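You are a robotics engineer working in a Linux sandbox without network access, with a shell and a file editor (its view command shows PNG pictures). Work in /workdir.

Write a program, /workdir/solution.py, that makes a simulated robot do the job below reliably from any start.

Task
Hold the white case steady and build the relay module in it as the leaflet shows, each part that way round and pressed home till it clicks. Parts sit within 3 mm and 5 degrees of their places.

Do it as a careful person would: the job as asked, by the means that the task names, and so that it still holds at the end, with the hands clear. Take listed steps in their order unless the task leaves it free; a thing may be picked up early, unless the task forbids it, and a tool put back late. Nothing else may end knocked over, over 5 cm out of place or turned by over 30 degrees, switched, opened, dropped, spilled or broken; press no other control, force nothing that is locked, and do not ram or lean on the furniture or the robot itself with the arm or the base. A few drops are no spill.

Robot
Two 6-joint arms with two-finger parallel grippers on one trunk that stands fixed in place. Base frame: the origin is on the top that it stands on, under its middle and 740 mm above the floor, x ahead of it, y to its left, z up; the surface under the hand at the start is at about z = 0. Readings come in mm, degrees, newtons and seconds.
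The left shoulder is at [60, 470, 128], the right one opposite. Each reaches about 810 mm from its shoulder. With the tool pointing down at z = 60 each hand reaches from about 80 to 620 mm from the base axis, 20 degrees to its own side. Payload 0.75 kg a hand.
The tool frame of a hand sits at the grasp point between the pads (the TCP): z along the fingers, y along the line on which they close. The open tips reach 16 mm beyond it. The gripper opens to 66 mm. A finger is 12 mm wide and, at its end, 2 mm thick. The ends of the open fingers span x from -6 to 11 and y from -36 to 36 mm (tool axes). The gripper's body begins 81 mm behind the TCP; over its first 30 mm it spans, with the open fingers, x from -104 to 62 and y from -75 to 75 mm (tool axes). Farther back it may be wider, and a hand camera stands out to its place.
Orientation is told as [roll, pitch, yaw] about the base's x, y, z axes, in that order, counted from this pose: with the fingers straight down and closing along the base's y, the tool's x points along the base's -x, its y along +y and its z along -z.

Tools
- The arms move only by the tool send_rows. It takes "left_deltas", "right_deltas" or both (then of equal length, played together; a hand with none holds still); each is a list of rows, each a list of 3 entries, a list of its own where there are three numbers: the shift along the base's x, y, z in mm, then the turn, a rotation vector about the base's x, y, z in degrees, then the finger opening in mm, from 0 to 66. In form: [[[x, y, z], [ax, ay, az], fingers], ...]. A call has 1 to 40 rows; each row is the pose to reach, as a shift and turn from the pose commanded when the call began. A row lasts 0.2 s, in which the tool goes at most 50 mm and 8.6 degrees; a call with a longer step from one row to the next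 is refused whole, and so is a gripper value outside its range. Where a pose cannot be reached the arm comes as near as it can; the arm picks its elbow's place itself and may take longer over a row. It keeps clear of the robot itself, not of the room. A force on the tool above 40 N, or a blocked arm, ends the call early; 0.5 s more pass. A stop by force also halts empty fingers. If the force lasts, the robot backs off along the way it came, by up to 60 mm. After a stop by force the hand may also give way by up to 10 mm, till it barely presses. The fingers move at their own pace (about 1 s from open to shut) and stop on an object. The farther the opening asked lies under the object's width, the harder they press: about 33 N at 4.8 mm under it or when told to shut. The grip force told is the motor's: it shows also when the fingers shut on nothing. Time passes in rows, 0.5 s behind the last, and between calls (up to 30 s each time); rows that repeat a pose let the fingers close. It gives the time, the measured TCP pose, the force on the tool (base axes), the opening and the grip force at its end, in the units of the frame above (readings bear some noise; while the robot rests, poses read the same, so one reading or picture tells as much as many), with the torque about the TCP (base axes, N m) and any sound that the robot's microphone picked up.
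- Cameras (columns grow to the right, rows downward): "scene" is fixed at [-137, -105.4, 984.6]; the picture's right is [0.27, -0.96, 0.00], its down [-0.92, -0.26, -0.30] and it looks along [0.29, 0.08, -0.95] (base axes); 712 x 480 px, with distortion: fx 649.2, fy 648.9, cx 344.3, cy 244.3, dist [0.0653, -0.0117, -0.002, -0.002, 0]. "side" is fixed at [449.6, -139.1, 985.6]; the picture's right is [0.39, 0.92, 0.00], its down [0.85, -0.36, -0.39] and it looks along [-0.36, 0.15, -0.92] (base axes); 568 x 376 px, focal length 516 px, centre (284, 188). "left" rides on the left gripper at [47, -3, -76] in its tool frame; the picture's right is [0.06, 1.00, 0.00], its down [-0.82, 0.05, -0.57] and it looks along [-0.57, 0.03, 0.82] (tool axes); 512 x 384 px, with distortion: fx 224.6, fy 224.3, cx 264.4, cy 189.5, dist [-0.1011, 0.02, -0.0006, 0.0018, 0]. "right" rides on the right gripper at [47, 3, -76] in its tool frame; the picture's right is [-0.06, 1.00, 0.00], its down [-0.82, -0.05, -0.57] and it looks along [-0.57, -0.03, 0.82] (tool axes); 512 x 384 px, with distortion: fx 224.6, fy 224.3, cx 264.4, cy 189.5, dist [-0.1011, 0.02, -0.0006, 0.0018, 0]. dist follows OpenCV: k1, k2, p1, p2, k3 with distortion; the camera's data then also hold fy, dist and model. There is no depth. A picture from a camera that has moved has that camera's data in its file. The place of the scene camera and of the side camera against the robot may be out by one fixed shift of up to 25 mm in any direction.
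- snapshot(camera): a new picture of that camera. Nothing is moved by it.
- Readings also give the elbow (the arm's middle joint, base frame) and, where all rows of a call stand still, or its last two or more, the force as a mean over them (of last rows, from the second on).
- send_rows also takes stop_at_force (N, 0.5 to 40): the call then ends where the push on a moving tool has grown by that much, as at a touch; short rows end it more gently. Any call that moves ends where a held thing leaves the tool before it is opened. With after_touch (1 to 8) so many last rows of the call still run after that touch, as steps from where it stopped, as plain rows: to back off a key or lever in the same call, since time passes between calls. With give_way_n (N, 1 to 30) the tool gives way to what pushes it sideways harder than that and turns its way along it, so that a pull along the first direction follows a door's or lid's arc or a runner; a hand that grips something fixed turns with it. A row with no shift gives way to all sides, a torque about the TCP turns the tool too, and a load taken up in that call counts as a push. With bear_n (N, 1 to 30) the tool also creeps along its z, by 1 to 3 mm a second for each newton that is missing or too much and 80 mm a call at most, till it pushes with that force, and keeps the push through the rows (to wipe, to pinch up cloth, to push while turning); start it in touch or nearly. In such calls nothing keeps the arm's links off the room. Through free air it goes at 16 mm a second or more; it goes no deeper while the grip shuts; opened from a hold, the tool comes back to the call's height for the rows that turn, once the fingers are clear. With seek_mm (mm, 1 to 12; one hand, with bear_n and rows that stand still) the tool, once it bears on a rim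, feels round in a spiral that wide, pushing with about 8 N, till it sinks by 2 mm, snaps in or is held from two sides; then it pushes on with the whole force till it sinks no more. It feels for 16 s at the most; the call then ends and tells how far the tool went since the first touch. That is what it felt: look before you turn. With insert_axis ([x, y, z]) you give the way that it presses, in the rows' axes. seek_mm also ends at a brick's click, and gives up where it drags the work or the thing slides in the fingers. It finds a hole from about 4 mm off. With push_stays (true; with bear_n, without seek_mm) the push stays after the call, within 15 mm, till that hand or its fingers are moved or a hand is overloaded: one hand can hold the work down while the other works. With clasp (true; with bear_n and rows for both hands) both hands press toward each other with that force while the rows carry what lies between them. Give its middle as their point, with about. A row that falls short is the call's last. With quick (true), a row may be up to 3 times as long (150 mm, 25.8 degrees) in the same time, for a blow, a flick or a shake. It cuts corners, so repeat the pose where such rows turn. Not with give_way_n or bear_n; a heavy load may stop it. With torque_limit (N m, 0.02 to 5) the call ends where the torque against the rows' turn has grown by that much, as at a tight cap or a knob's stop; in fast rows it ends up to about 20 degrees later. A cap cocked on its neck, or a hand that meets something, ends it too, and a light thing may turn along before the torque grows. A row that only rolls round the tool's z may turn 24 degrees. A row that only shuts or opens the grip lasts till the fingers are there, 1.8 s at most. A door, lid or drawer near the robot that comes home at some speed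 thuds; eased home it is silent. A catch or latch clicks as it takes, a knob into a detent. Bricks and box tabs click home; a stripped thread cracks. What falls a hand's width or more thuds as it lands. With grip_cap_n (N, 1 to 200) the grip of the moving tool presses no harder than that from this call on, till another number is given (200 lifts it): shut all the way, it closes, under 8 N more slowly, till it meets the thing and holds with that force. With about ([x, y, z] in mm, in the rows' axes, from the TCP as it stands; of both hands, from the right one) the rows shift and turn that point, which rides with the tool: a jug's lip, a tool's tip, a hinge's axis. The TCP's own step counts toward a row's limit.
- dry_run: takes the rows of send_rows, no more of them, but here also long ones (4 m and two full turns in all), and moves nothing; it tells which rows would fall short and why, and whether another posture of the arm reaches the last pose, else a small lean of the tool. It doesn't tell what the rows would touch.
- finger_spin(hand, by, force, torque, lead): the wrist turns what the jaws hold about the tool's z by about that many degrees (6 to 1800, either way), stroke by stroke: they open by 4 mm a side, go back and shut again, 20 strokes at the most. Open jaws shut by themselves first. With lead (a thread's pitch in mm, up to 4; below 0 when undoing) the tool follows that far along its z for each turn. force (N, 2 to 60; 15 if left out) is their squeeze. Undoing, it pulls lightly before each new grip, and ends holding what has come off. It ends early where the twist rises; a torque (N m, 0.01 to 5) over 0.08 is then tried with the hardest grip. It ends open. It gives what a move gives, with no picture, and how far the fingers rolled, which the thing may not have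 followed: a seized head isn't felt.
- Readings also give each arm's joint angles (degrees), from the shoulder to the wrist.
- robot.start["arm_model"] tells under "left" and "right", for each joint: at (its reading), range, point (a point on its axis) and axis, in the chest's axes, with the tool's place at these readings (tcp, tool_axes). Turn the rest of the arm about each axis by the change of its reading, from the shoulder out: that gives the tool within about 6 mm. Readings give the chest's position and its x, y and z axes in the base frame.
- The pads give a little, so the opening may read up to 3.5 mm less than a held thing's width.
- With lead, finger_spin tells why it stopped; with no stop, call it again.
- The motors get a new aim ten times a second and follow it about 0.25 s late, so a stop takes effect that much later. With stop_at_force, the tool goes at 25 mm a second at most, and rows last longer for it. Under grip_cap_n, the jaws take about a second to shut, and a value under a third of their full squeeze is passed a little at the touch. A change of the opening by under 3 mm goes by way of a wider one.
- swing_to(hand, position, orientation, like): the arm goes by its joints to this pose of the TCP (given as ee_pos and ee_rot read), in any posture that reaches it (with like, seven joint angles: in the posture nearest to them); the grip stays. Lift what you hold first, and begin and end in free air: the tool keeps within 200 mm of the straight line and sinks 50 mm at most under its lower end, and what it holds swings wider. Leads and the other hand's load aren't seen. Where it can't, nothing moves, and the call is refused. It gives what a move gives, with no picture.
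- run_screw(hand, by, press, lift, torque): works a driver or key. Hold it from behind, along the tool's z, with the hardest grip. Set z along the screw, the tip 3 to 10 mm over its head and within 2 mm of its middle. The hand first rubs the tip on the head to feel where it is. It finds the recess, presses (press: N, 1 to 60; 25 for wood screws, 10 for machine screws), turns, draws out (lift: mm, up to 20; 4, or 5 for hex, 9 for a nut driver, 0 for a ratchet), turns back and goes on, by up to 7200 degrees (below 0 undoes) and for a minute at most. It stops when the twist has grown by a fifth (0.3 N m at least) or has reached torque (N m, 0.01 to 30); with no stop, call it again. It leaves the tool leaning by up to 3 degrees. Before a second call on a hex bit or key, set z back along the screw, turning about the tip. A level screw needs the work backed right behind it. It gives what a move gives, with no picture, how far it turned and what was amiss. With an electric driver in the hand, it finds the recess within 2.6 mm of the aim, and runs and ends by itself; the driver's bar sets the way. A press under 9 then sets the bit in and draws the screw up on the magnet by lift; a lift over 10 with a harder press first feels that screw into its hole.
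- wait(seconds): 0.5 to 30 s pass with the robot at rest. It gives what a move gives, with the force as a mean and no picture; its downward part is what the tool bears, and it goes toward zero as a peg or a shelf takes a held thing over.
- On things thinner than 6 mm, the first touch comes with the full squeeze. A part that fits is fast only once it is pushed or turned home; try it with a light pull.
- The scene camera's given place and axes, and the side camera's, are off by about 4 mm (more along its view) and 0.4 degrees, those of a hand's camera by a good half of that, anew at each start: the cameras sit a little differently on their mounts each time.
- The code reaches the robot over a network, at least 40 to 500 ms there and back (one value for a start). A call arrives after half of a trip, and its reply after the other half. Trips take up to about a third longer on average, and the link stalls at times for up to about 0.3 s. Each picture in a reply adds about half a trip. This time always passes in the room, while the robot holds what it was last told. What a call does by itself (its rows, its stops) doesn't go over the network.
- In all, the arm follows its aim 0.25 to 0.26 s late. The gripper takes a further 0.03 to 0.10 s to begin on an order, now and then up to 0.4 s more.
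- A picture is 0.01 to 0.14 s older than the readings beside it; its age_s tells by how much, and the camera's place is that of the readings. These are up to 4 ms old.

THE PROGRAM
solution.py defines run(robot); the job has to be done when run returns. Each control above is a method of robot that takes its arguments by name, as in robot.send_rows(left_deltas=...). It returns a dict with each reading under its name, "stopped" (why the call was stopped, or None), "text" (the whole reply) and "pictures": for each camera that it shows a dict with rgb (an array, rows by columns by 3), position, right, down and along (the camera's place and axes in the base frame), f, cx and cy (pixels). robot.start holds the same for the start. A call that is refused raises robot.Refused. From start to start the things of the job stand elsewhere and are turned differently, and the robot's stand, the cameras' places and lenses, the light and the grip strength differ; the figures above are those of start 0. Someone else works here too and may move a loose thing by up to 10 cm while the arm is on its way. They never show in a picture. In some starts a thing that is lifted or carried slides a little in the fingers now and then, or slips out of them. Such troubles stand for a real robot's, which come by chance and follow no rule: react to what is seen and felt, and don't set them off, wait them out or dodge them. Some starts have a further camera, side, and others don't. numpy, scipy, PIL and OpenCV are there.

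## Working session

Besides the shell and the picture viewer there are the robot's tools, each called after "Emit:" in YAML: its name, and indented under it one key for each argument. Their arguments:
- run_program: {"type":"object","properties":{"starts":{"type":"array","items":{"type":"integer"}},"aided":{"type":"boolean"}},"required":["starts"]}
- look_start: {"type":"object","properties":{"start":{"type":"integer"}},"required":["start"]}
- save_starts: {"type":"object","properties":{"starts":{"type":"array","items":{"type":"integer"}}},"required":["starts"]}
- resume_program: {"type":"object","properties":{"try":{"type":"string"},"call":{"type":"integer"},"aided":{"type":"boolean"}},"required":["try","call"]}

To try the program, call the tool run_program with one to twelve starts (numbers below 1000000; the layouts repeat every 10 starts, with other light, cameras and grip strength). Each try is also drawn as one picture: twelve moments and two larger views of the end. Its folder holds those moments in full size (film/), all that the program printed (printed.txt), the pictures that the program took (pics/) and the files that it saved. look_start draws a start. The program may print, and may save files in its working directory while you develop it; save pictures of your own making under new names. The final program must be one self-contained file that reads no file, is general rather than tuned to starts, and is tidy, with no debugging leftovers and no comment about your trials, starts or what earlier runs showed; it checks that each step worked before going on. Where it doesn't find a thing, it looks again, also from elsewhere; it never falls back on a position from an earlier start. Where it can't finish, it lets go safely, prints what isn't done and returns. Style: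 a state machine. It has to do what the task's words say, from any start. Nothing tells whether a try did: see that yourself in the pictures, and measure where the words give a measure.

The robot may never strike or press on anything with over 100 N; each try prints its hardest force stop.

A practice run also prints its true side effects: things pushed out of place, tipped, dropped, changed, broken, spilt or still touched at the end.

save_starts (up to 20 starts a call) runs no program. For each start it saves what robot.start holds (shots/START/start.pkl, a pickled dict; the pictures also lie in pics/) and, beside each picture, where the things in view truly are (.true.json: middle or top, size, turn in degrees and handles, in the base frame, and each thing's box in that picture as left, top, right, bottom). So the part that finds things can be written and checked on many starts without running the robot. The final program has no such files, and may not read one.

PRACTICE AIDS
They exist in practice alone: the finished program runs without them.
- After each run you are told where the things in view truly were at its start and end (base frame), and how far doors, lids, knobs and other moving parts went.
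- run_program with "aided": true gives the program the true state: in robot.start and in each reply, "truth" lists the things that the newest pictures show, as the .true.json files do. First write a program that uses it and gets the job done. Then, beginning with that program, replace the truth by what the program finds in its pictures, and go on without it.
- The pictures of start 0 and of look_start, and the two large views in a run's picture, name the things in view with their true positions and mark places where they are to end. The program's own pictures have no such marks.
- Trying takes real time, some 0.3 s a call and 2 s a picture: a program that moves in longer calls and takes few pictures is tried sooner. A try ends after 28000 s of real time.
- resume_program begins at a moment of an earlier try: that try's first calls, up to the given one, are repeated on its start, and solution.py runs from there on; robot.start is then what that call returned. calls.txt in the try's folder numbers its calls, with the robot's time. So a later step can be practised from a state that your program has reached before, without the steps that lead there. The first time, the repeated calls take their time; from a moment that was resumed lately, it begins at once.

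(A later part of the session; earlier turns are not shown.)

```bash
cd /workdir; cat src/a_geom.py src/e_kin.py
```

```text
"""Builds the relay module in the white case with two arms.

Every thing has a solid model. It is found by its colours and measured by fitting its edges to a hand camera's
picture, so that parts are lined up with the case as that camera sees both, whatever the joints read. For each step
of the leaflet, a planner picks a grasp for the part and a hold for the other hand on one of the case's ears. A part
counts as home when it has clicked and is seen in its place. The state machine is the class Job, at the end.
"""

import itertools
from contextlib import contextmanager, suppress
from dataclasses import dataclass
from enum import Enum

import cv2
import numpy as np
from scipy.spatial import ConvexHull, cKDTree
from scipy.spatial.distance import cdist
from scipy.spatial.transform import Rotation

# ----------------------------------------------------------------------------
# Poses: 4 x 4 matrices in mm; angles in degrees.
# ----------------------------------------------------------------------------


def shift(x=0.0, y=0.0, z=0.0):
    pose = np.eye(4)
    pose[:3, 3] = x, y, z
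    return pose


def turn(x=0.0, y=0.0, z=0.0):
    pose = np.eye(4)
    pose[:3, :3] = cv2.Rodrigues(np.radians([float(x), float(y), float(z)]))[0]
    return pose


def inverse(pose):
    back = np.eye(4)
    back[:3, :3] = pose[:3, :3].T
    back[:3, 3] = -pose[:3, :3].T @ pose[:3, 3]
    return back


def apply(pose, points):
    return np.asarray(points, float) @ pose[:3, :3].T + pose[:3, 3]


def from_twist(twist):
    """The pose of a shift and a rotation vector, given as six numbers."""
    return shift(*twist[:3]) @ turn(*twist[3:])


def to_twist(pose):
    return np.r_[pose[:3, 3], Rotation.from_matrix(pose[:3, :3]).as_rotvec(degrees=True)]


def step_between(start, end):
    """Shift and turn from one pose to another, in the axes they are given in."""
    angles = Rotation.from_matrix(end[:3, :3] @ start[:3, :3].T).as_rotvec(degrees=True)
    return np.r_[end[:3, 3] - start[:3, 3], angles]


def stepped(pose, step):
    return shift(*(pose[:3, 3] + step[:3])) @ turn(*step[3:]) @ shift(*-pose[:3, 3]) @ pose


def yaw_of(pose):
    return np.degrees(np.arctan2(pose[1, 0], pose[0, 0]))


def wrapped(angle):
    return (angle + 180) % 360 - 180


def upright(x, y, z, yaw):
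    return shift(x, y, z) @ turn(z=yaw)


def above(pose, height):
    return shift(z=height) @ pose


def norm(vector):
    return float(np.linalg.norm(vector))


def unit(vectors):
    return vectors / np.maximum(np.linalg.norm(vectors, axis=-1, keepdims=True), 1e-9)


# ----------------------------------------------------------------------------
# Arms: kinematics, the room they take, and ways round obstacles.
# ----------------------------------------------------------------------------

HANDS = ('left', 'right')
FINGERS_DOWN = np.diag([-1.0, 1.0, -1.0, 1.0])
UPPER_ARM, FOREARM, WRIST_TO_TCP = np.array([59.55, 0.0, 300.0]), 300.0, 199.7
JOINT_LOW = np.array([-170.0, -60.0, 12.0, -150.0, -100.0, -172.0])
JOINT_HIGH = np.array([170.0, 68.0, 172.0, 150.0, 123.0, 172.0])
OPEN = 66.0
PAD = shift(3, 0, 10)


def mirror(hand):
    return 1.0 if hand == 'right' else -1.0


def shoulder(hand):
    return np.array([60.0, -470.0 * mirror(hand), 128.0])


def hinge(axis, angles):
    """Turns about a coordinate axis, for any array of angles."""
    angles = np.radians(angles)
    poses = np.zeros(np.shape(angles) + (4, 4)) + np.eye(4)
    i, j = (axis + 1) % 3, (axis + 2) % 3
    poses[..., i, i] = poses[..., j, j] = np.cos(angles)
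    poses[..., j, i], poses[..., i, j] = np.sin(angles), -np.sin(angles)
    return poses


def links(hand, joints):
    """Frames of the upper arm, the forearm, the wrist and the TCP, for one posture or many."""
    sign, angle = mirror(hand), np.asarray(joints, float).T
    upper = shift(*shoulder(hand)) @ hinge(2, sign * angle[0]) @ hinge(1, angle[1])
    fore = upper @ shift(*UPPER_ARM) @ hinge(1, angle[2] - 90) @ hinge(0, sign * angle[3])
    wrist = fore @ shift(FOREARM) @ hinge(1, angle[4])
    return upper, fore, wrist, wrist @ hinge(0, sign * angle[5]) @ shift(WRIST_TO_TCP) @ hinge(1, 90)


def tcp_at(hand, joints):
    return links(hand, joints)[3]


def joints_for(hand, pose, near=np.zeros(6)):
    """Joint angles for a TCP pose, elbow up, the forearm rolled as in near; None if too far."""
    sign = mirror(hand)
    wrist = pose[:3, 3] - WRIST_TO_TCP * pose[:3, 2] - shoulder(hand)
    upper, reach = norm(UPPER_ARM), norm(wrist)
    if not 20 < reach < upper + FOREARM - 0.1:
        return None
    offset = np.arctan2(UPPER_ARM[0], UPPER_ARM[2])
    at_shoulder = np.arccos((upper ** 2 + reach ** 2 - FOREARM ** 2) / (2 * upper * reach))
    at_elbow = np.arccos((upper ** 2 + FOREARM ** 2 - reach ** 2) / (2 * upper * FOREARM))
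    pan, lean, elbow = np.degrees([np.arctan2(wrist[1], wrist[0]),
                                   np.arctan2(norm(wrist[:2]), wrist[2]) - at_shoulder - offset,
                                   np.pi - at_elbow + offset])
    rest = (inverse(turn(z=pan) @ turn(y=lean + elbow - 90)) @ pose @ turn(y=-90))[:3, :3]
    roll, pitch, spin = np.degrees([np.arctan2(rest[1, 0], -rest[2, 0]),
                                    np.arccos(np.clip(rest[0, 0], -1, 1)),
                                    np.arctan2(rest[0, 1], rest[0, 2])])
    joints = np.array([sign * pan, lean, elbow, sign * roll, pitch, sign * spin])
    if abs(wrapped(joints[3] - near[3])) > 90:
        joints[3:] = wrapped(joints[3] + 180), -pitch, wrapped(joints[5] + 180)
    return joints


def reachable(hand, pose, near=np.zeros(6)):
    """Joint angles for a pose, if they lie within the joints' working ranges."""
    joints = joints_for(hand, pose, near)
    return joints if joints is not None and ((joints > JOINT_LOW) & (joints < JOINT_HIGH)).all() else None


def postures_for(hand, poses, near=np.zeros(6)):
    """Joint angles for the poses in turn, as far as they can be reached."""
    return list(itertools.takewhile(lambda joints: joints is not None, (reachable(hand, pose, near) for pose in poses)))


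def jacobian(hand, joints):
    """TCP shift (mm) and turn (degrees) for a degree of each joint."""
    here = tcp_at(hand, joints)
    return np.stack([step_between(here, there) / 0.01 for there in tcp_at(hand, joints + 0.01 * np.eye(6))], axis=1)


def pointing(position, yaw=0.0, pitch=0.0, roll=0.0):
    """A TCP pose with the fingers down, then leant in its own axes."""
    return shift(*position) @ turn(z=yaw) @ FINGERS_DOWN @ turn(y=pitch) @ turn(x=roll)


def beads(first, last, count):
    """Balls (x, y, z, radius) in a row."""
    return np.linspace(first, last, count)


def twins(*balls):
    """Balls with their mirror images across y."""
    return np.r_[np.array(balls, float), np.array(balls) * [1, -1, 1, 1]]


UPPER_BALLS = np.r_[beads([0, 0, 100, 28], [0, 0, 260, 28], 5), twins([0, 28, 300, 26], [60, 22, 300, 28])]
FORE_BALLS = np.r_[beads([45, 0, 0, 28], [150, 0, 0, 26], 4), [[186, 0, 0, 33], [258, 0, -14, 32]],
                   twins([229, 23, -3, 31], [262, 9, 10, 22], [298, 11, 3, 24])]
WRIST_BALLS = twins([9, 10, -3, 23], [37, 10, 11, 26], [58, 11, 16, 23], [42, 7, -19, 20])
HAND_BALLS = np.r_[beads([10, -64, -94, 15], [10, 64, -94, 15], 7), beads([-11, -65, -94, 15], [-11, 65, -94, 15], 7),
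                   [[0, 0, -130, 32], [-42, 0, -122, 18], [50, 0, -81, 14], [32, 0, -98, 12]],
                   twins([-78, 7, -121, 14], [-98, 12, -112, 15])]
TIP_BALLS = np.array([[x, y, z, r] for z, y, r, xs in ((14.5, 1.5, 1.5, (-0.3, 6.9)), (10.5, 1.5, 1.5, (-1.5, 7.6)),
                                                       (6, 2, 2, (-2.3, 7.8)), (1, 3, 3, (-2.8, 7.7)),
                                                       (-6, 4.5, 4.5, (-3.5, 7.5)), (-16, 8, 7.5, (-4, 7)))
                      for x in xs])
ROOT_BALLS = np.array([[-6, 14, -33, 12], [9, 14, -33, 12], [-8, 22, -55, 17], [10, 22, -55, 18]], float)


def both_fingers(balls, opening):
    return twins(*balls + [0, opening / 2, 0, 0])


def hand_balls(opening):
    return np.r_[HAND_BALLS, both_fingers(np.r_[TIP_BALLS, ROOT_BALLS], opening)]


def placed(frames, balls):
    """Balls carried into the base frame by one frame or many."""
    centres = balls[:, :3] @ np.swapaxes(frames[..., :3, :3], -1, -2) + frames[..., None, :3, 3]
    return np.concatenate([centres, np.broadcast_to(balls[:, 3:], centres.shape[:-1] + (1,))], axis=-1)


def arm_balls(hand, joints, tool_balls):
    groups = UPPER_BALLS, FORE_BALLS, WRIST_BALLS, tool_balls
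    return np.concatenate([placed(frame, balls) for frame, balls in zip(links(hand, joints), groups)], axis=-2)


POST_BALLS = np.r_[[[0, 0, 14, 50], [0, 0, 36, 49], [0, 0, 74, 40]], beads([-10, 0, 115, 23], [-198, 0, 640, 23], 24)]
BASE_BALLS = np.array([[60 + x, y, z, r] for y in (-470, 470)
                       for x, z, r in ((0, 15, 66), (0, 60, 66), (0, 130, 60), (-140, 30, 70))])
SHOULDER_BALLS = twins([60, 470, 128, 135])
NO_BALLS = np.zeros((0, 4))
BASE_PLATES = [(shift(60, y) @ turn(z=yaw), np.array([-102.0, -42, 0]), np.array([102.0, 42, 78]))
               for y in (-470, 470) for yaw in (0, 45, 90, 135)]
WALL_Y = 597.0
MARGIN, ARM_GAP = 25.0, 8.0
WAYS_OUT = [unit(np.array([0.0, 0, 1]))] + [unit(np.array([np.cos(angle), np.sin(angle), rise]))
                                            for rise in (2.5, 0.9, 0.15) for angle in np.radians(np.arange(0, 360, 45))]


def ball_gaps(balls, others):
    nearest = (cdist(balls[..., :3].reshape(-1, 3), others[:, :3]) - others[:, 3]).min(axis=1, initial=np.inf)
    return nearest.reshape(balls.shape[:-1]) - balls[..., 3]


def box_gaps(balls, boxes):
    centres, gaps = balls[..., :3].reshape(-1, 3).T.copy(), np.inf
    for pose, low, high in boxes:
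        local = pose[:3, :3].T @ (centres - apply(pose, (low + high) / 2)[:, None])
        beyond = np.abs(local) - (high - low)[:, None] / 2
        gaps = np.minimum(gaps, np.sqrt((np.maximum(beyond, 0) ** 2).sum(axis=0)) + np.minimum(beyond.max(axis=0), 0))
    return (gaps - balls[..., 3].ravel()).reshape(balls.shape[:-1])


class Room:
    """What one arm, with what it holds, has to keep clear of."""

    def __init__(self, hand, tool_balls, boxes, balls=NO_BALLS, load_balls=NO_BALLS):
        self.hand, self.tool_balls, self.loaded = hand, np.r_[tool_balls, load_balls], len(load_balls)
        self.boxes, self.balls = BASE_PLATES + boxes, np.r_[POST_BALLS, BASE_BALLS, balls]

    def clearance(self, postures):
        """The least gap in mm for each posture."""
        whole = arm_balls(self.hand, np.atleast_2d(postures), self.tool_balls)
        upper_arm, balls = np.split(whole, [len(UPPER_BALLS)], axis=1)
        gripper = whole[:, -len(self.tool_balls):]
        gaps = np.minimum(np.minimum(ball_gaps(balls, self.balls), box_gaps(balls, self.boxes)),
                          balls[..., 2] - balls[..., 3])
        if self.loaded:
            load = np.s_[:, -self.loaded:]
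            gaps[load] = np.minimum(gaps[load], ball_gaps(balls[load], SHOULDER_BALLS))
        own = np.linalg.norm(gripper[:, :, None, :3] - upper_arm[:, None, :, :3], axis=-1)
        own = own - gripper[:, :, None, 3] - upper_arm[:, None, :, 3]
        return np.min([gaps.min(axis=1), (WALL_Y - whole[..., 1] - whole[..., 3]).min(axis=1), own.min(axis=(1, 2))],
                      axis=0)

    def way_out(self, start, margin=MARGIN):
        """Postures that lead from a tight spot to where there is more room, upward where that will do."""
        path, lengths = [start], np.arange(6, 73, 6)
        for _ in range(3):
            here, pose, best = self.clearance(path[-1])[0], tcp_at(self.hand, path[-1]), (1.0, [])
            for way in WAYS_OUT if here < margin - 2 else ():
                leg = postures_for(self.hand, [shift(*way * length) @ pose for length in lengths], path[-1])
                gaps = self.clearance([path[-1], *leg])
                dips = np.maximum.accumulate(np.maximum(min(here, 12) - gaps, 0))
                effort = np.r_[0, lengths][:len(gaps)] * (0.16 - 0.14 * way[2])
                gains = np.minimum(gaps, margin) - here - 8 * dips - effort
                best = max(best, (gains.max(), leg[:gains.argmax()]), key=lambda pair: pair[0])
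            path += best[1]
        return path

    def route(self, start, goal):
        """Postures from start to goal: out of any tight spot, through free air, and in again."""
        out, back = self.way_out(start), self.way_out(goal)
        for first, last, margin in ((out, back, MARGIN), ([start], [goal], MARGIN), (out, back, MARGIN / 2)):
            corners = self.crossing(first[-1], last[-1], margin)
            if corners is not None:
                return spaced([*first, *corners, *last[::-1]])
        return None

    def crossing(self, start, goal, margin):
        """Corners of a way from start to goal that keeps the margin, or as much of it as the two ends allow."""
        ends = np.minimum(self.clearance([start, goal]) - 2, margin)
        random = np.random.default_rng(1)

        def raised(joints, height):
            pose = shift(*random.normal(size=2) * height / 4, height) @ tcp_at(self.hand, joints)
            found = reachable(self.hand, pose, joints)
            return joints if found is None or abs(found[5] - joints[5]) > 90 else found

        def is_free(path):
            spots = tcp_at(self.hand, path)[:, :3, 3]
            away = np.linalg.norm(spots[:, None] - spots[[0, -1]], axis=2)
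            needed = np.minimum((ends + 0.15 * away).min(axis=1), margin)
            return all((self.clearance(path[k::5]) >= needed[k::5]).all() for k in range(min(5, len(path))))

        for attempt in range(160):
            heights = random.uniform(0.3, 1, size=2) * min(40 + 15 * attempt, 260)
            corners = [raised(start, heights[0]), raised(goal, heights[1])] if attempt else []
            if attempt > 12 and attempt % 2:
                middle = np.mean(corners, axis=0) + random.normal(size=6) * [15, 10, 10, 8, 15, 50]
                corners.insert(1, np.clip(middle, JOINT_LOW, JOINT_HIGH))
            if is_free(spaced([start, *corners, goal])):
                return corners
        return None


def spaced(corners):
    """Postures at most 1.5 degrees apart along straight lines between the corners."""
    rates = np.array([1, 1, 1, 0.6, 0.6, 0.4]) / 1.5
    return np.concatenate([corners[:1]] + [np.linspace(a, b, int(np.abs((b - a) * rates).max()) + 2)[1:]
                                           for a, b in zip(corners, corners[1:])])
```

```bash
cd /workdir; cat src/f_arm.py src/g_things.py
```

```text
# ----------------------------------------------------------------------------
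# Moving: each joint sticks until its aim is beyond a band round where it stands.
# ----------------------------------------------------------------------------

USUAL_DROOP = np.array([0, -0.5, 0.2, 0, 0, 0])
STIFFNESS = np.array([2.7, 4.6, 4.8, 1.1, 2.5, 0.28])  # N m a degree
NO_FORCE = np.zeros(3)
BORNE = 15.0  # N upward: more than the joints' friction can feign


def bend(hand, joints, force, point=None):
    """How far the joints give under a force at the pads, or at a point of what they hold."""
    pose = tcp_at(hand, joints)
    lever = ((pose @ PAD)[:3, 3] if point is None else point) - pose[:3, 3]
    return jacobian(hand, joints).T @ np.r_[np.degrees(force), np.cross(lever, force)] / 1000 / STIFFNESS


class Trouble(Exception):
    """A step did not go as it should."""


class Blocked(Trouble):
    """An arm could not go where it was to go."""


class Arm:
    """One arm. Its joints and pose are what it reads, put right by the joints' offsets; its aim is as sent."""

    def __init__(self, hand, link):
        self.hand, self.link = hand, link
        self.opening, self.offsets, self.droop = OPEN, np.zeros(6), USUAL_DROOP
        self.given_mount = self.mount = None
        self.read(link.reply)
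        self.aim, self.adrift = self.read_pose, True

    @property
    def joints(self):
        return self.reading + self.offsets

    @property
    def pose(self):
        return tcp_at(self.hand, self.joints)

    def read(self, reply):
        pose = shift(*reply[self.hand + '_ee_pos'])
        pose[:3, :3] = Rotation.from_euler('xyz', reply[self.hand + '_ee_rot'], degrees=True).as_matrix()
        self.reading = np.delete(np.array(reply[self.hand + '_joint angles'], float), 2)
        self.read_pose = pose @ FINGERS_DOWN
        rates, error = jacobian(self.hand, self.reading), step_between(tcp_at(self.hand, self.reading), self.read_pose)
        self.reading += np.linalg.solve(rates.T @ rates + 2 * np.eye(6), rates.T @ error)
        self.gap = reply[self.hand + '_opening']
        self.force = np.array(reply.get(self.hand + '_mean force', reply[self.hand + '_contact_force']))

    def solve(self, pose):
        return joints_for(self.hand, pose, self.reading)

    def band(self):
        """Half the friction band of each joint; the shoulder's grows with the arm's reach."""
        _, fore, wrist, _ = links(self.hand, self.joints)
        reach = sum(norm((frame[:3, 3] - shoulder(self.hand))[:2]) for frame in (fore, wrist)) / 600
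        return np.array([0.12, 0.42 + 0.5 * reach, 0.34, 0.12, 0.12, 0.1])

    def lead(self):
        """How far each joint's aim is ahead of it."""
        aimed = self.solve(self.aim)
        return self.droop.copy() if aimed is None else wrapped(aimed - self.reading)

    def play(self, poses, opening=None, free=True, heading=None, **options):
        """Sends the aim through poses, one a row."""
        if opening is not None:
            self.opening = float(np.clip(opening, 0, OPEN))
        before = self.reading
        reply = self.link.send({self: poses}, **options)
        if 'out of reach' in reply['text']:
            self.aim = tcp_at(self.hand, self.reading + self.droop)
        elif free and not reply['stopped']:
            lead, band, moved = self.lead(), self.band(), self.reading - before
            sliding = np.sign(moved if heading is None else heading) * (np.abs(moved) > 0.25)
            self.droop = np.where(sliding, lead - sliding * band, np.clip(self.droop, lead - band, lead + band))
        return reply

    def grip(self, opening, **options):
        return self.play([self.aim], opening, free=False, **options)

    def aim_at(self, aim, speed=8.0, rest=0, **options):
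        """Takes the aim to a pose in short, even rows."""
        step = step_between(self.aim, aim)
        count = min(int(np.ceil(max(norm(step[:3]) / speed, norm(step[3:]) / 3, 1))), 36)
        rows = [stepped(self.aim, step * k / count) for k in range(1, count + 1)]
        return self.play(rows + [aim] * rest, **options)

    def aim_for(self, goal, slack=0.0):
        """The aim that just draws the arm to the goal.

        Wrist joints that are within slack degrees stay, and the stiffer joints make up for them.
        """
        wanted = self.solve(goal)
        if wanted is None:
            raise Blocked(f'the {self.hand} arm cannot reach its goal')
        error = wrapped(wanted - self.joints)
        stays = (np.abs(error) < slack) & (np.arange(6) >= 3)
        if stays.any():
            rates = jacobian(self.hand, self.joints)[:3]
            error[:3] += np.linalg.solve(rates[:, :3], rates[:, stays] @ error[stays])
        pull = np.clip(error / [0.02, 0.1, 0.04, 0.1, 0.1, 0.1], -1, 1)
        lead = np.where(stays, self.lead(), error + self.droop + pull * self.band())
        return tcp_at(self.hand, self.reading + lead)

    def relax(self):
        """Takes any push off the hand."""
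        aim = self.aim_for(self.pose)
        if norm(step_between(self.aim, aim)) > 1:
            self.aim_at(aim, free=False)

    def aim_to_push(self, goal, force):
        """The aim that draws the arm to the goal and there makes its pads push with a force."""
        joints = self.line(goal)[-1]
        onward = np.linalg.solve(jacobian(self.hand, joints), np.r_[unit(force), 0, 0, 0])
        leads = self.droop + self.band() * np.clip(onward / 0.03, -1, 1) + bend(self.hand, joints, force)
        return tcp_at(self.hand, joints - self.offsets + leads)

    def aim_to_stand(self, joints, force=NO_FORCE, point=None):
        """The aim that keeps the arm in a posture while it pushes with a force."""
        return tcp_at(self.hand, joints - self.offsets + self.droop + bend(self.hand, joints, force, point))

    def may_reach(self, pose, opening):
        """Asks the robot, which keeps its hands off its own body by a margin, whether a pose is allowed."""
        joints = joints_for(self.hand, pose)
        step = step_between(self.aim, pose if joints is None else tcp_at(self.hand, joints - self.offsets))
        reply = self.link.call('dry_run', **{self.hand + '_deltas': [[step[:3].tolist(), step[3:].tolist(), opening]]})
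        return 'no clear posture' not in reply['text'] or 'other arm' in reply['text']

    def settle(self, goal, tolerance=0.5, axis=(0, 0, 1), tries=5):
        """Brings the arm to a goal nearby, unless it comes down on something; along the axis it may be farther off."""
        for _ in range(tries):
            error = step_between(self.pose, goal)
            along = error[:3] @ axis
            off = max(norm(error[:3] - along * np.array(axis)), abs(along) / 2.5, norm(error[3:]) / 2.5)
            if off < tolerance or self.force[2] > BORNE:
                break
            self.check(self.aim_at(self.aim_for(goal, slack=0.5), rest=1))

    def check(self, reply):
        if reply['stopped'] or 'out of reach' in reply['text']:
            raise Blocked(f'the {self.hand} arm was held up: {reply["stopped"] or "out of reach"}')
        return reply

    def line(self, goal):
        """Postures along a straight way of the TCP."""
        step = step_between(self.pose, goal)
        count = int(max(norm(step[:3]) / 3, norm(step[3:]), 1)) + 1
        path = [self.joints]
        for share in np.arange(1, count + 1) / count:
            path.append(joints_for(self.hand, stepped(self.pose, step * share), path[-1]))
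            if path[-1] is None:
                raise Blocked(f'the {self.hand} arm cannot reach its goal')

    def swing(self, joints):
        """Goes to a posture nearby by the joints; this also makes the aim known exactly."""
        aimed = joints - self.offsets + USUAL_DROOP
        pose = tcp_at(self.hand, aimed)
        angles = Rotation.from_matrix((pose @ FINGERS_DOWN)[:3, :3]).as_euler('xyz', degrees=True)
        reply = self.link.call('swing_to', hand=self.hand, position=pose[:3, 3].tolist(), orientation=angles.tolist(),
                               like=np.insert(aimed, 2, 0).tolist())
        self.adrift = 'is now the measured' in reply['text']
        self.aim, self.droop = self.read_pose if self.adrift else pose, USUAL_DROOP
        self.check(reply)

    def travel(self, path, opening=None):
        """Runs along a path; where the wrist lies straight, poses do not tell its posture, so there it swings."""
        straight = np.abs(path[:, 4]) < 10
        straight[0] |= self.adrift
        while straight.any() and not straight[straight.argmax():].all():
            first = straight.argmax()
            last = first + straight[first:].argmin()
            if first > 1:
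                self.follow(path[:first], opening)
            self.swing(path[last])
            path, straight = np.r_[[self.joints], path[last:]], np.r_[False, straight[last:]]
        self.follow(path, opening)

    def follow(self, path, opening=None, speed=30.0, **options):
        """Runs along closely spaced postures, easing in and out."""
        heading = np.gradient(path, axis=0)
        pulls = np.clip(heading / (0.05 * np.abs(heading).max() + 1e-9), -1, 1)
        aims = tcp_at(self.hand, path - self.offsets + self.droop + self.band() * pulls)
        ending = np.trunc(pulls[-8:].mean(axis=0) * 1.1)
        steps = [step_between(a, b) for a, b in zip([self.aim, *aims], aims)]
        cost = np.cumsum([max(norm(s[:3]) / speed, norm(s[3:]) / 6.0, 1e-6) for s in steps])
        rows, done = [], 0.0
        while done < cost[-1] - 1e-6:
            done = min(done + min(1.0, 0.4 + 0.6 * done, 0.2 + 0.5 * (cost[-1] - done)), cost[-1])
            k = min(np.searchsorted(cost, done), len(aims) - 1)
            before = cost[k - 1] if k else 0.0
            rows.append(stepped(aims[k - 1] if k else self.aim, steps[k] * (done - before) / (cost[k] - before)))
        while len(rows) > 40:
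            self.check(self.play(rows[:40], opening, free=False))
            rows = rows[40:]
        return self.check(self.play(rows, opening, heading=ending, **options))

    def slide(self, goal, opening=None, speed=14.0, **options):
        return self.follow(self.line(goal), opening, speed, **options)

    def rise(self, height):
        """Goes straight up, as far as the arm reaches."""
        for share in (1, 0.7, 0.4) if height > 5 else ():
            goal = shift(z=share * height) @ self.pose
            if reachable(self.hand, goal, self.joints) is not None:
                return self.slide(goal)


class Link:
    """The robot's controls, keeping both arms' readings up to date."""

    def __init__(self, robot):
        self.robot, self.reply = robot, robot.start
        self.arms = {hand: Arm(hand, self) for hand in HANDS}
        self.fixed_cameras = [camera for camera in ('scene', 'side') if camera in robot.start['pictures']]
        self.clicks = self.pops = 0

    def send(self, aims, **options):
        """Sends the aims of one arm or both through poses, one a row."""
        for arm, poses in aims.items():
            steps = [step_between(arm.aim, pose) for pose in poses]
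            options[arm.hand + '_deltas'] = [[s[:3].tolist(), s[3:].tolist(), arm.opening] for s in steps]
        reply = self.call('send_rows', **options)
        for arm, poses in aims.items():
            arm.aim = poses[-1]
            if 'is now the measured' in reply['text']:
                arm.aim, arm.droop, arm.adrift = arm.read_pose, USUAL_DROOP, True
            arm.adrift |= 'out of reach' in reply['text']
        return reply

    def ramp(self, aims, speed=5.0, rest=1):
        """Takes the aims of both arms to poses nearby, in step."""
        steps = {arm: step_between(arm.aim, aim) for arm, aim in aims.items()}
        count = int(np.clip(max(max(norm(s[:3]) / speed, norm(s[3:]) / 3) for s in steps.values()) + 1, 1, 36))
        shares = np.minimum(np.arange(1, count + rest + 1) / count, 1)
        return self.send({arm: [stepped(arm.aim, step * share) for share in shares] for arm, step in steps.items()})

    def call(self, control, **arguments):
        try:
            reply = getattr(self.robot, control)(**arguments)
        except self.robot.Refused as refusal:
            raise Trouble(f'{control} was refused: {refusal}')
        if 'left_ee_pos' in reply:
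            self.reply = reply
            for arm in self.arms.values():
                arm.read(reply)
        heard = str(reply.get('heard'))
        self.clicks += heard.count('snap') + heard.count('click')
        self.pops += heard.count('pop')
        return reply
# ----------------------------------------------------------------------------
# The things of the job, and the leaflet's steps.
# ----------------------------------------------------------------------------

DOWN, TO_BACK, TO_FRONT = np.array([0.0, 0, -1]), np.array([0.0, 1, 0]), np.array([0.0, -1, 0])
BOARD_Z = 8.0
SOCKET_Z = BOARD_Z + 4.4
HOOD_Z = BOARD_Z + 2.1
PLUG_Z = BOARD_Z + 7.5
RAIL_HEIGHT = 12.0

TRAY_PLACES = {'orange relay 1': (-71.2, 30), 'blue relay 1': (-23.2, 30), 'blue relay 2': (24.8, 30),
               'orange relay 2': (72.8, 30), 'radio': (-75, -30), 'converter': (-31, -30),
               'fuse': (7, -30), 'display': (67, -30)}


@dataclass(eq=False)
class Grip:
    """Where the fingers take a thing, in its frame."""
    width: float
    opening: float       # before and after the hold
    middle: tuple        # x and y of the pads
    tips_z: float
    yaws: tuple          # directions in which the hand may face
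    pitches: tuple       # leans of the hand, the best first
    slack: float = 3.5   # by how much the width may be off

    def grasps(self):
        """Every grasp, with a small cost for being less handy."""
        return [(grasp_pose(self, yaw, pitch), 0.03 * rank)
                for yaw in self.yaws for rank, pitch in enumerate(self.pitches)]

    def is_met_by(self, gap):
        return abs(gap - self.width + 1) < self.slack


@dataclass
class Step:
    """One part's way home, in the case's frame."""
    name: str
    kind: str
    hand: str
    home: np.ndarray
    axis: np.ndarray
    depth: float         # from meeting the rim to home

    @property
    def is_sideways(self):
        return self.axis is not DOWN

    @property
    def hides_case(self):
        return self.kind in ('board', 'hood')

    def short_of_home(self, gap):
        return shift(*-self.axis * gap) @ self.home


LEANS = (0, -6, -12, -18, -24, -30, -36, 8, 16, 24)
GRIPS = {
    'left ear': Grip(24, 44, (-89.3, 0), 4.0, (0, 180), (-45, -50, -40, -54, -34, -28, -22, 22, 28, 34)),
    'right ear': Grip(24, 44, (89.3, 0), 4.0, (180, 0), (-45, -50, -40, -54, -34, -28, -22, 22, 28, 34)),
    'board': Grip(14, 30, (5.6, 0), 14.0, (90, -90), LEANS + (30,)),
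    'hood': Grip(56, 66, (0, 0), 26.0, (0, 180), LEANS + (30,)),
    'orange': Grip(29, 43, (0, 0), 16.5, (0, 180), LEANS),
    'blue': Grip(29, 43, (0, 0), 14.0, (0, 180), LEANS),
    'converter': Grip(32, 46, (0, 0), 13.0, (0, 180), LEANS),
    'radio': Grip(32, 46, (0, 0), 14.0, (0, 180), LEANS),
    'fuse': Grip(22, 36, (0, 0), 13.0, (0, 180), LEANS),
    'display': Grip(38, 52, (0, 0), 9.5, (0, 180), LEANS),
    'plug': Grip(22, 36, (0, -5), 4.0, (90, -90), LEANS),
}
STEPS = (
    [Step('board', 'board', 'left', shift(z=BOARD_Z), DOWN, 14 - BOARD_Z)]
    + [Step(name, name.split()[0], 'right', shift(x, 0, SOCKET_Z), DOWN, 5.5)
       for name, x in (('orange relay 1', -63), ('blue relay 1', -46), ('blue relay 2', -29),
                       ('orange relay 2', -12), ('converter', 27), ('fuse', 63), ('radio', 46))]
    + [Step('hood', 'hood', 'left', shift(z=HOOD_Z), DOWN, 36),
       Step('display', 'display', 'right', shift(36, 0, HOOD_Z + 41.8), DOWN, 6.5)]
    + [Step('front left plug', 'plug', 'right', upright(-36, -47.3, PLUG_Z, 0), TO_BACK, 8),
       Step('front right plug', 'plug', 'left', upright(36, -47.3, PLUG_Z, 0), TO_BACK, 8),
       Step('back right plug', 'plug', 'left', upright(36, 47.3, PLUG_Z, 180), TO_FRONT, 8),
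       Step('back left plug', 'plug', 'right', upright(-36, 47.3, PLUG_Z, 180), TO_FRONT, 8)])

BULKS = {
    'case': [(-80, 80, -46, 46, 0, 14), (-102, 102, -12, 12, 0, 14)],
    'board': [(-76.5, 76.5, -42.5, 42.5, 0, 1.6), (-72.5, 71, -18, 18, 0, 10.1), (-1.4, 12.6, -20, 20, 0, 31.7)]
    + [(x - 13, x + 13, y - 7, y + 7, 0, 20.4) for x in (-36, 36) for y in (-35.5, 35.5)],
    'rails': [(-50, 50, -48, 48, 0, 12)],
}


def grasp_pose(grip, yaw, pitch):
    """The tool's pose in the thing's frame."""
    tool = pointing((0, 0, 0), yaw, pitch)
    pad, corners = apply(tool, [3.0, 0, 10]), apply(tool, [[-1.8, 0, 16], [8.4, 0, 16]])
    return shift(grip.middle[0] - pad[0], grip.middle[1] - pad[1], grip.tips_z - corners[:, 2].min()) @ tool


class Thing:
    """A thing lies by itself, sits in another, or is held by an arm: its host."""

    def __init__(self, name, kind, place=None, host=None):
        self.name, self.kind, self.shape = name, kind, SHAPES.get(kind)
        self.floor = RAIL_HEIGHT if kind == 'board' else 0.0
        self.put(host, place)

    def put(self, host, place):
        self.host, self.place = host, place
        self.seen, self.site, self.astray = {}, None, False

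    def fall(self):
        """It has left the hand, and has to be looked for below it."""
        pose = self.pose()
        self.put(None, upright(*pose[:2, 3], 0, yaw_of(pose)))
        self.floor, self.astray = 0.0, True

    def pose(self, arm=None):
        """Its pose; for an arm, as that arm's camera last saw it."""
        if isinstance(self.host, Thing):
            return self.host.pose(arm) @ self.place
        if self.host:
            return self.host.pose @ self.place
        return self.seen[arm].pose() if arm in self.seen else self.place

    def root(self):
        return self.host.root() if isinstance(self.host, Thing) else self

    def bulk(self):
        if self.kind in BULKS:
            return [(np.array(b[::2], float), np.array(b[1::2], float)) for b in BULKS[self.kind]]
        return [(self.shape.low, self.shape.high)]

    def boxes(self):
        if self.kind == 'leaflet':
            sheet = self.pose() @ shift(0, -96, 0) @ turn(x=62)
            return [(sheet, np.array([-210.0, 0, -120]), np.array([210.0, 300, 0]))]
        return [(self.pose(), low, high) for low, high in self.bulk()]

    def balls(self):
        """Balls that fill it, in its host's frame."""
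        found = []
        for low, high in self.bulk():
            radius = np.clip((high - low).min() / 2, 5, 12)
            inset = np.minimum(0.75 * radius, (high - low) / 2)
            ticks = [np.linspace(a, b, int(np.ceil((b - a) / 28)) + 1) for a, b in zip(low + inset, high - inset)]
            found += [[*centre, radius] for centre in itertools.product(*ticks)]
        return placed(self.place, np.array(found))
```

```bash
cd /workdir; cat src/i_plan.py
```

```text
# ----------------------------------------------------------------------------
# Planning: the grasps and holds that leave both arms most room.
# ----------------------------------------------------------------------------

STANDOFF = 50.0
DOWN_PUSHES, PLUG_PUSHES = (6, 10, 14), (6, 9, 12, 15, 18, 21)
ROOMY, ENOUGH = 16.0, 5.0
STEADINESS = (20, 42, 60), (0.2, 0.4, 1.0)  # by the elbow's angle: a stretched arm moves in jerks
CASE_SHIFTS = [(0, 0)] + [(r * np.cos(a), r * np.sin(a)) for r in (18, 33, 50, 68, 86)
                          for a in np.radians([0, -30, 30, -60, 60, -90, 90, 180])]
FEET = np.array([[0.0, 0, 0], [60, 470, 0], [60, -470, 0]])
CASE_TURNS = (0, -10, 10, -19, 19)
PINCH_LEANS = (-24, -36, 24, 32, 0)
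SPARE_SPOTS = [(x, y) for x in (90, 140, 40, 190, 290) for y in (-130, -180, -230, -280, 130, 180, 230)]


def viewpoint(grasp):
    """Where the hand first looks at what it is going to grasp."""
    return above(grasp @ shift(z=-45), 18)


def way_in(grasp):
    return [grasp, above(grasp, STANDOFF), viewpoint(grasp)]


@dataclass
class Option:
    """One way for a hand to take a part or to hold the case."""
    score: float
    hand: str
    grip: Grip
    grasp: np.ndarray
    thing: Thing
    balls: np.ndarray    # the room that the arm takes meanwhile


@dataclass
class Plan:
    score: float = 0.0
    take: Option = None
    hold: Option = None


def best_first(options):
    return sorted(options, key=lambda option: -option.score)


def paired(takes, holds):
    """The take and the hold that leave most room, also between the two arms."""
    best, takes = Plan(), best_first(takes)[:24]
    for hold in best_first(holds):
        for take in itertools.takewhile(lambda take: take.score * hold.score / ROOMY > best.score, takes):
            gap = min(1.5 * (ball_gaps(take.balls, hold.balls).min() + 2 - ARM_GAP), ROOMY)
            best = best_first([best, Plan(take.score * hold.score * gap / ROOMY ** 2, take, hold)])[0]
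    return best


@contextmanager
def supposing(thing, place, host=None):
    """Lets a thing lie elsewhere, in thought."""
    real = thing.host, thing.place
    thing.host, thing.place = host, place
    try:
        yield
    finally:
        thing.host, thing.place = real


class Planner(Bench):
    def __init__(self, robot):
        super().__init__(robot)
        self.spurned, self.latest = [], None

    def times_spurned(self, grasp):
        return sum(np.allclose(grasp, other) for other in self.spurned)

    def weigh(self, hand, grip, thing, choices, shared=None, force=NO_FORCE):
        """Scores choices of (grasp, cost, poses that it needs) by their least gap; fingers need less than the rest.

        The first so many poses are shared with the other arm; a force is made in the first one.
        """
        solved = [(grasp, cost, poses, postures) for grasp, cost, poses in choices
                  if len(postures := postures_for(hand, poses)) == len(poses)]
        if not solved:
            return []
        grasps, costs, poses, postures = map(np.array, zip(*solved))
        room, finger = Room(hand, HAND_BALLS, self.boxes([thing])), np.r_[TIP_BALLS, ROOT_BALLS]
        fingers = np.r_[both_fingers(finger, grip.width), both_fingers(finger, grip.opening)]
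        balls, weights = placed(poses, fingers), np.where(fingers[:, 2] > -20, 8, 3)
        gaps = np.minimum(box_gaps(balls, room.boxes), ball_gaps(balls, room.balls) - 3) * weights
        to_limits = np.minimum(postures - JOINT_LOW, JOINT_HIGH - postures).min(axis=2)
        slack = np.minimum(np.abs(postures[..., 4]) - 8, to_limits - 3)
        clear = room.clearance(postures.reshape(-1, 6)).reshape(slack.shape)
        aims = np.array([[joints + bend(hand, joints, force)] for joints in postures[:, 0]])
        as_read = np.concatenate([postures, aims], axis=1).reshape(-1, 6) - self.arms[hand].offsets
        to_post = ball_gaps(arm_balls(hand, as_read, HAND_BALLS), POST_BALLS).reshape(len(poses), -1).min(axis=1) - 1
        scores = np.minimum(np.min([gaps.min(axis=2), 2.5 * slack, clear], axis=(0, 2)), 2 * to_post).clip(0, ROOMY)
        scores *= (1 - costs) * np.interp(postures[:, 0, 2], *STEADINESS)
        options = []
        for score, grasp, joints, aim in zip(scores, grasps, postures, aims):
            if score > 0:
                taken = arm_balls(hand, np.r_[joints[:shared], aim], hand_balls(grip.opening)).reshape(-1, 4)
                taken = taken[np.linalg.norm(taken[:, :2] - self.case.pose()[:2, 3], axis=1) < 280]
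                score *= 0.4 ** self.times_spurned(grasp)
                options.append(Option(score, hand, grip, grasp, thing, taken))
        return best_first(options)

    def leeway(self, option):
        """How freely the robot, which keeps its hands off its own feet, lets a hand take a thing where it lies."""
        arm, pose, opening = self.arms[option.hand], option.thing.pose() @ option.grasp, option.grip.opening
        balls = placed(pose, hand_balls(opening))
        gap = min(box_gaps(balls, BASE_PLATES).min(), ball_gaps(balls, POST_BALLS[:2]).min() - 4)
        inward = unit(min(FEET - pose[:3, 3] * [1, 1, 0], key=norm)) + DOWN / 2
        for margin, share in ((8, 1.0), (3, 0.5), (0, 0.2)):
            if gap > margin + 26 or (gap > margin and arm.may_reach(shift(*margin * inward) @ pose, opening)):
                return share
        return 0.0

    def allowed(self, options):
        """The options that the robot allows, scored by their leeway, until enough of them have full leeway."""
        found, free = [], 0
        for option in best_first(options):
            share = self.leeway(option) if free < 12 else 0.0
            option.score, free = share * option.score, free + (share == 1)
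            found += [option] * (share > 0)
        return best_first(found)

    def push(self, step):
        """The force that a step usually needs."""
        return (PLUG_PUSHES[3] if step.is_sideways else DOWN_PUSHES[1]) * self.case.pose()[:3, :3] @ step.axis

    def takes(self, step, part=None):
        """Ways to bring a part home."""
        grip, case = GRIPS[step.kind], self.case.pose()
        before = case @ step.short_of_home(step.depth + 8)
        in_hand = part is not None and isinstance(part.host, Arm)
        choices = [(grasp, cost, [case @ step.home @ grasp, before @ grasp, above(before @ grasp, 35)]
                    + (way_in(part.pose() @ grasp) if part and not in_hand else []))
                   for grasp, cost in ([(inverse(part.place), 0)] if in_hand else grip.grasps())]
        options = self.weigh(step.hand, grip, part, choices, force=self.push(step))
        carried = [Thing(step.name, step.kind, above(before, height)).balls() for height in (0, 35)]
        for option in options:
            option.balls = np.concatenate([option.balls, *carried])
        return self.allowed(options) if part and not in_hand and part.root() is not self.case else options

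    def picks(self, part):
        """Ways for either hand to take a part, only to lay it elsewhere."""
        grip = GRIPS[part.kind]
        choices = [(grasp, cost, way_in(part.pose() @ grasp)) for grasp, cost in grip.grasps()]
        return self.allowed([option for hand in HANDS for option in self.weigh(hand, grip, part, choices)])[:6]

    def ear_holds(self, hand, *places, force=NO_FORCE):
        grip = GRIPS[hand + ' ear']
        choices = [(grasp, cost / 3, [pose for place in places for pose in way_in(place @ grasp)])
                   for grasp, cost in grip.grasps()]
        return self.weigh(hand, grip, self.case, choices, 1, force)

    def holds(self, step):
        return self.ear_holds(OTHER[step.hand], self.case.pose(), force=-self.push(step) * step.is_sideways)

    def best_plan(self, step, parts):
        """The best plan for a step; the present hold is kept where it will do."""
        takes = [take for part in parts for take in self.takes(step, part)]
        if self.hold and self.hold.hand != step.hand and not step.is_sideways:
            plan = paired(takes, [self.hold])
            if plan.score > 0.6 * self.hold.score:
                return plan
        return paired(takes, self.holds(step)) if takes else Plan()

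    def is_clear(self, thing, margin):
        """Whether a thing, with what sits in it, keeps a margin from all else."""
        own = [other for other in self.known() if other.root() is thing]
        balls = np.concatenate([placed(other.pose() @ inverse(other.place), other.balls()) for other in own])
        fixed = np.r_[POST_BALLS, BASE_BALLS]
        return min(box_gaps(balls, BASE_PLATES + self.boxes(own)).min(), ball_gaps(balls, fixed).min()) > margin

    def room_for(self, steps, floor=0.0):
        """The least score that the case's place allows the steps; it stops counting at a floor."""
        least = ROOMY
        for step in steps:
            takes = self.takes(step) if least > floor else []
            least = min(least, paired(takes, self.holds(step)).score if takes and takes[0].score > floor else 0)
        return least

    def roomier_place(self, steps):
        """A place for the case near its first one where the steps have more room, and a hold to slide it there."""
        here, best, most = self.case.pose(), None, max(1.5 * self.room_for(steps), ENOUGH / 2)
        places = [stepped(self.berth, np.array([x, y, 0, 0, 0, yaw])) for x, y in CASE_SHIFTS for yaw in CASE_TURNS]
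        for place in sorted(places, key=lambda place: norm(step_between(here, place) * [1, 1, 1, 1, 1, 1.8])):
            if best and most > ENOUGH * (1.2 if self.is_astray(place) else 2):
                continue
            with supposing(self.case, place):
                score = self.room_for(steps, most) if self.is_clear(self.case, 10) else 0
            if score > most and (hold := self.sliding_hold(place)):
                best, most = (place, hold), 1.2 * score
        return best

    def sliding_hold(self, place):
        holds = [hold for hand in HANDS for hold in self.ear_holds(hand, self.case.pose(), place)]
        return best_first(holds)[0] if holds else None

    def is_astray(self, place):
        """Whether a place is too far from the case's first one to leave the case there."""
        step = step_between(self.berth, place)
        return norm(step[:2]) > 37 or abs(step[5]) > 23

    def way_back(self):
        """A free place for the case, nearer to its first one, and a hold to slide it there."""
        for share in (0.15, 0.3, 0.0, 0.45):
            place = stepped(self.berth, share * step_between(self.berth, self.case.pose()))
            with supposing(self.case, place):
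                is_free = self.is_clear(self.case, 5)
            if is_free and (hold := self.sliding_hold(place)):
                return place, hold
        return None

    def way_clear(self, plug):
        """A place to draw a plug to that is hemmed in, and a hold to pinch it by.

        The pinch takes what lies farthest from the robot's nearest foot, or else the plug's two ends.
        """
        here = plug.pose()
        outward = unit(min(here[:3, 3] - FEET, key=norm)) @ here[:3, :3]
        facing = np.degrees(np.arctan2(outward[1], outward[0]))
        grips = [Grip(24, 46, out * outward[:2], 1.5, (facing, facing + 180), PINCH_LEANS, 12) for out in (3, 6, 9, 12)]
        grips.append(Grip(26, 38, (0, 0), 1.5, (0, 180), PINCH_LEANS, 12))
        for length, angle in itertools.product((65, 45, 25), (0, -40, 40, -80, 80)):
            place, holds = here @ shift(*apply(turn(z=angle), length * outward)), []
            with supposing(plug, place):
                is_free = self.is_clear(plug, length / 3)
            for hand, grip in itertools.product(HANDS, grips * bool(is_free)):
                choices = [(grasp, cost + 0.05 * norm(grip.middle), way_in(here @ grasp) + way_in(place @ grasp))
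                           for grasp, cost in grip.grasps()]
                holds += self.weigh(hand, grip, plug, choices)
            if holds := self.allowed(holds):
                return place, holds[0]
        return None

    def free_places(self, part):
        """Where a part may be laid, as host and place, spot by spot: a plug on the fitted hood, or on the table."""
        hood, here, yaws = self.things['hood'], part.pose(), range(0, 360, 30)
        if part.kind == 'plug' and hood.host is self.case and not any(plug.host is hood for plug in self.plugs):
            yield [(hood, upright(-22, 0, hood.shape.high[2], yaw)) for yaw in yaws]
        for spot in sorted(SPARE_SPOTS, key=lambda spot: norm(here[:2, 3] - spot)):
            places = []
            for place in [upright(*spot, 0, yaw_of(here) + yaw) for yaw in yaws]:
                with supposing(part, place):
                    places += [(None, place)] * bool(self.is_clear(part, 30))
            yield places

    def laying(self, pick, host, place):
        """The score for laying a part down with the grasp that took it."""
        part = pick.thing
        with supposing(part, place, host):
            options = self.weigh(pick.hand, pick.grip, part, [(pick.grasp, 0, way_in(part.pose() @ pick.grasp))])
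        return options[0].score if options else 0.0

    def spare_place(self, part):
        """A place where the hand can lay what it holds."""
        pick = Option(ROOMY, part.host.hand, GRIPS[part.kind], inverse(part.place), part, NO_BALLS)
        for places in self.free_places(part):
            best = max(places, key=lambda place: self.laying(pick, *place), default=None)
            if best and self.laying(pick, *best) > ENOUGH:
                return best
        raise Trouble(f'there is no room to lay the {part.name} down')

    def handier_place(self, step, parts, score):
        """A way to take one of the parts, the most awkward first, and a place from which it is easier to bring home."""
        holds, most, best = self.holds(step), 1.5 * score, None
        for picks in sorted(filter(None, map(self.picks, parts)), key=lambda picks: picks[0].score):
            part = picks[0].thing
            for places in self.free_places(part):
                for host, place in places:
                    with supposing(part, place, host):
                        onward = paired(self.takes(step, part), holds).score
                    for pick in picks if onward > most else []:
                        score = onward * pick.score * self.laying(pick, host, place) / ROOMY ** 2
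                        if score > most:
                            most, best = score, (pick, host, place)
                if best and most > 0.3 * picks[0].score * self.room_for([step]) / ROOMY:
                    break
            if best:
                return best
        return None
```

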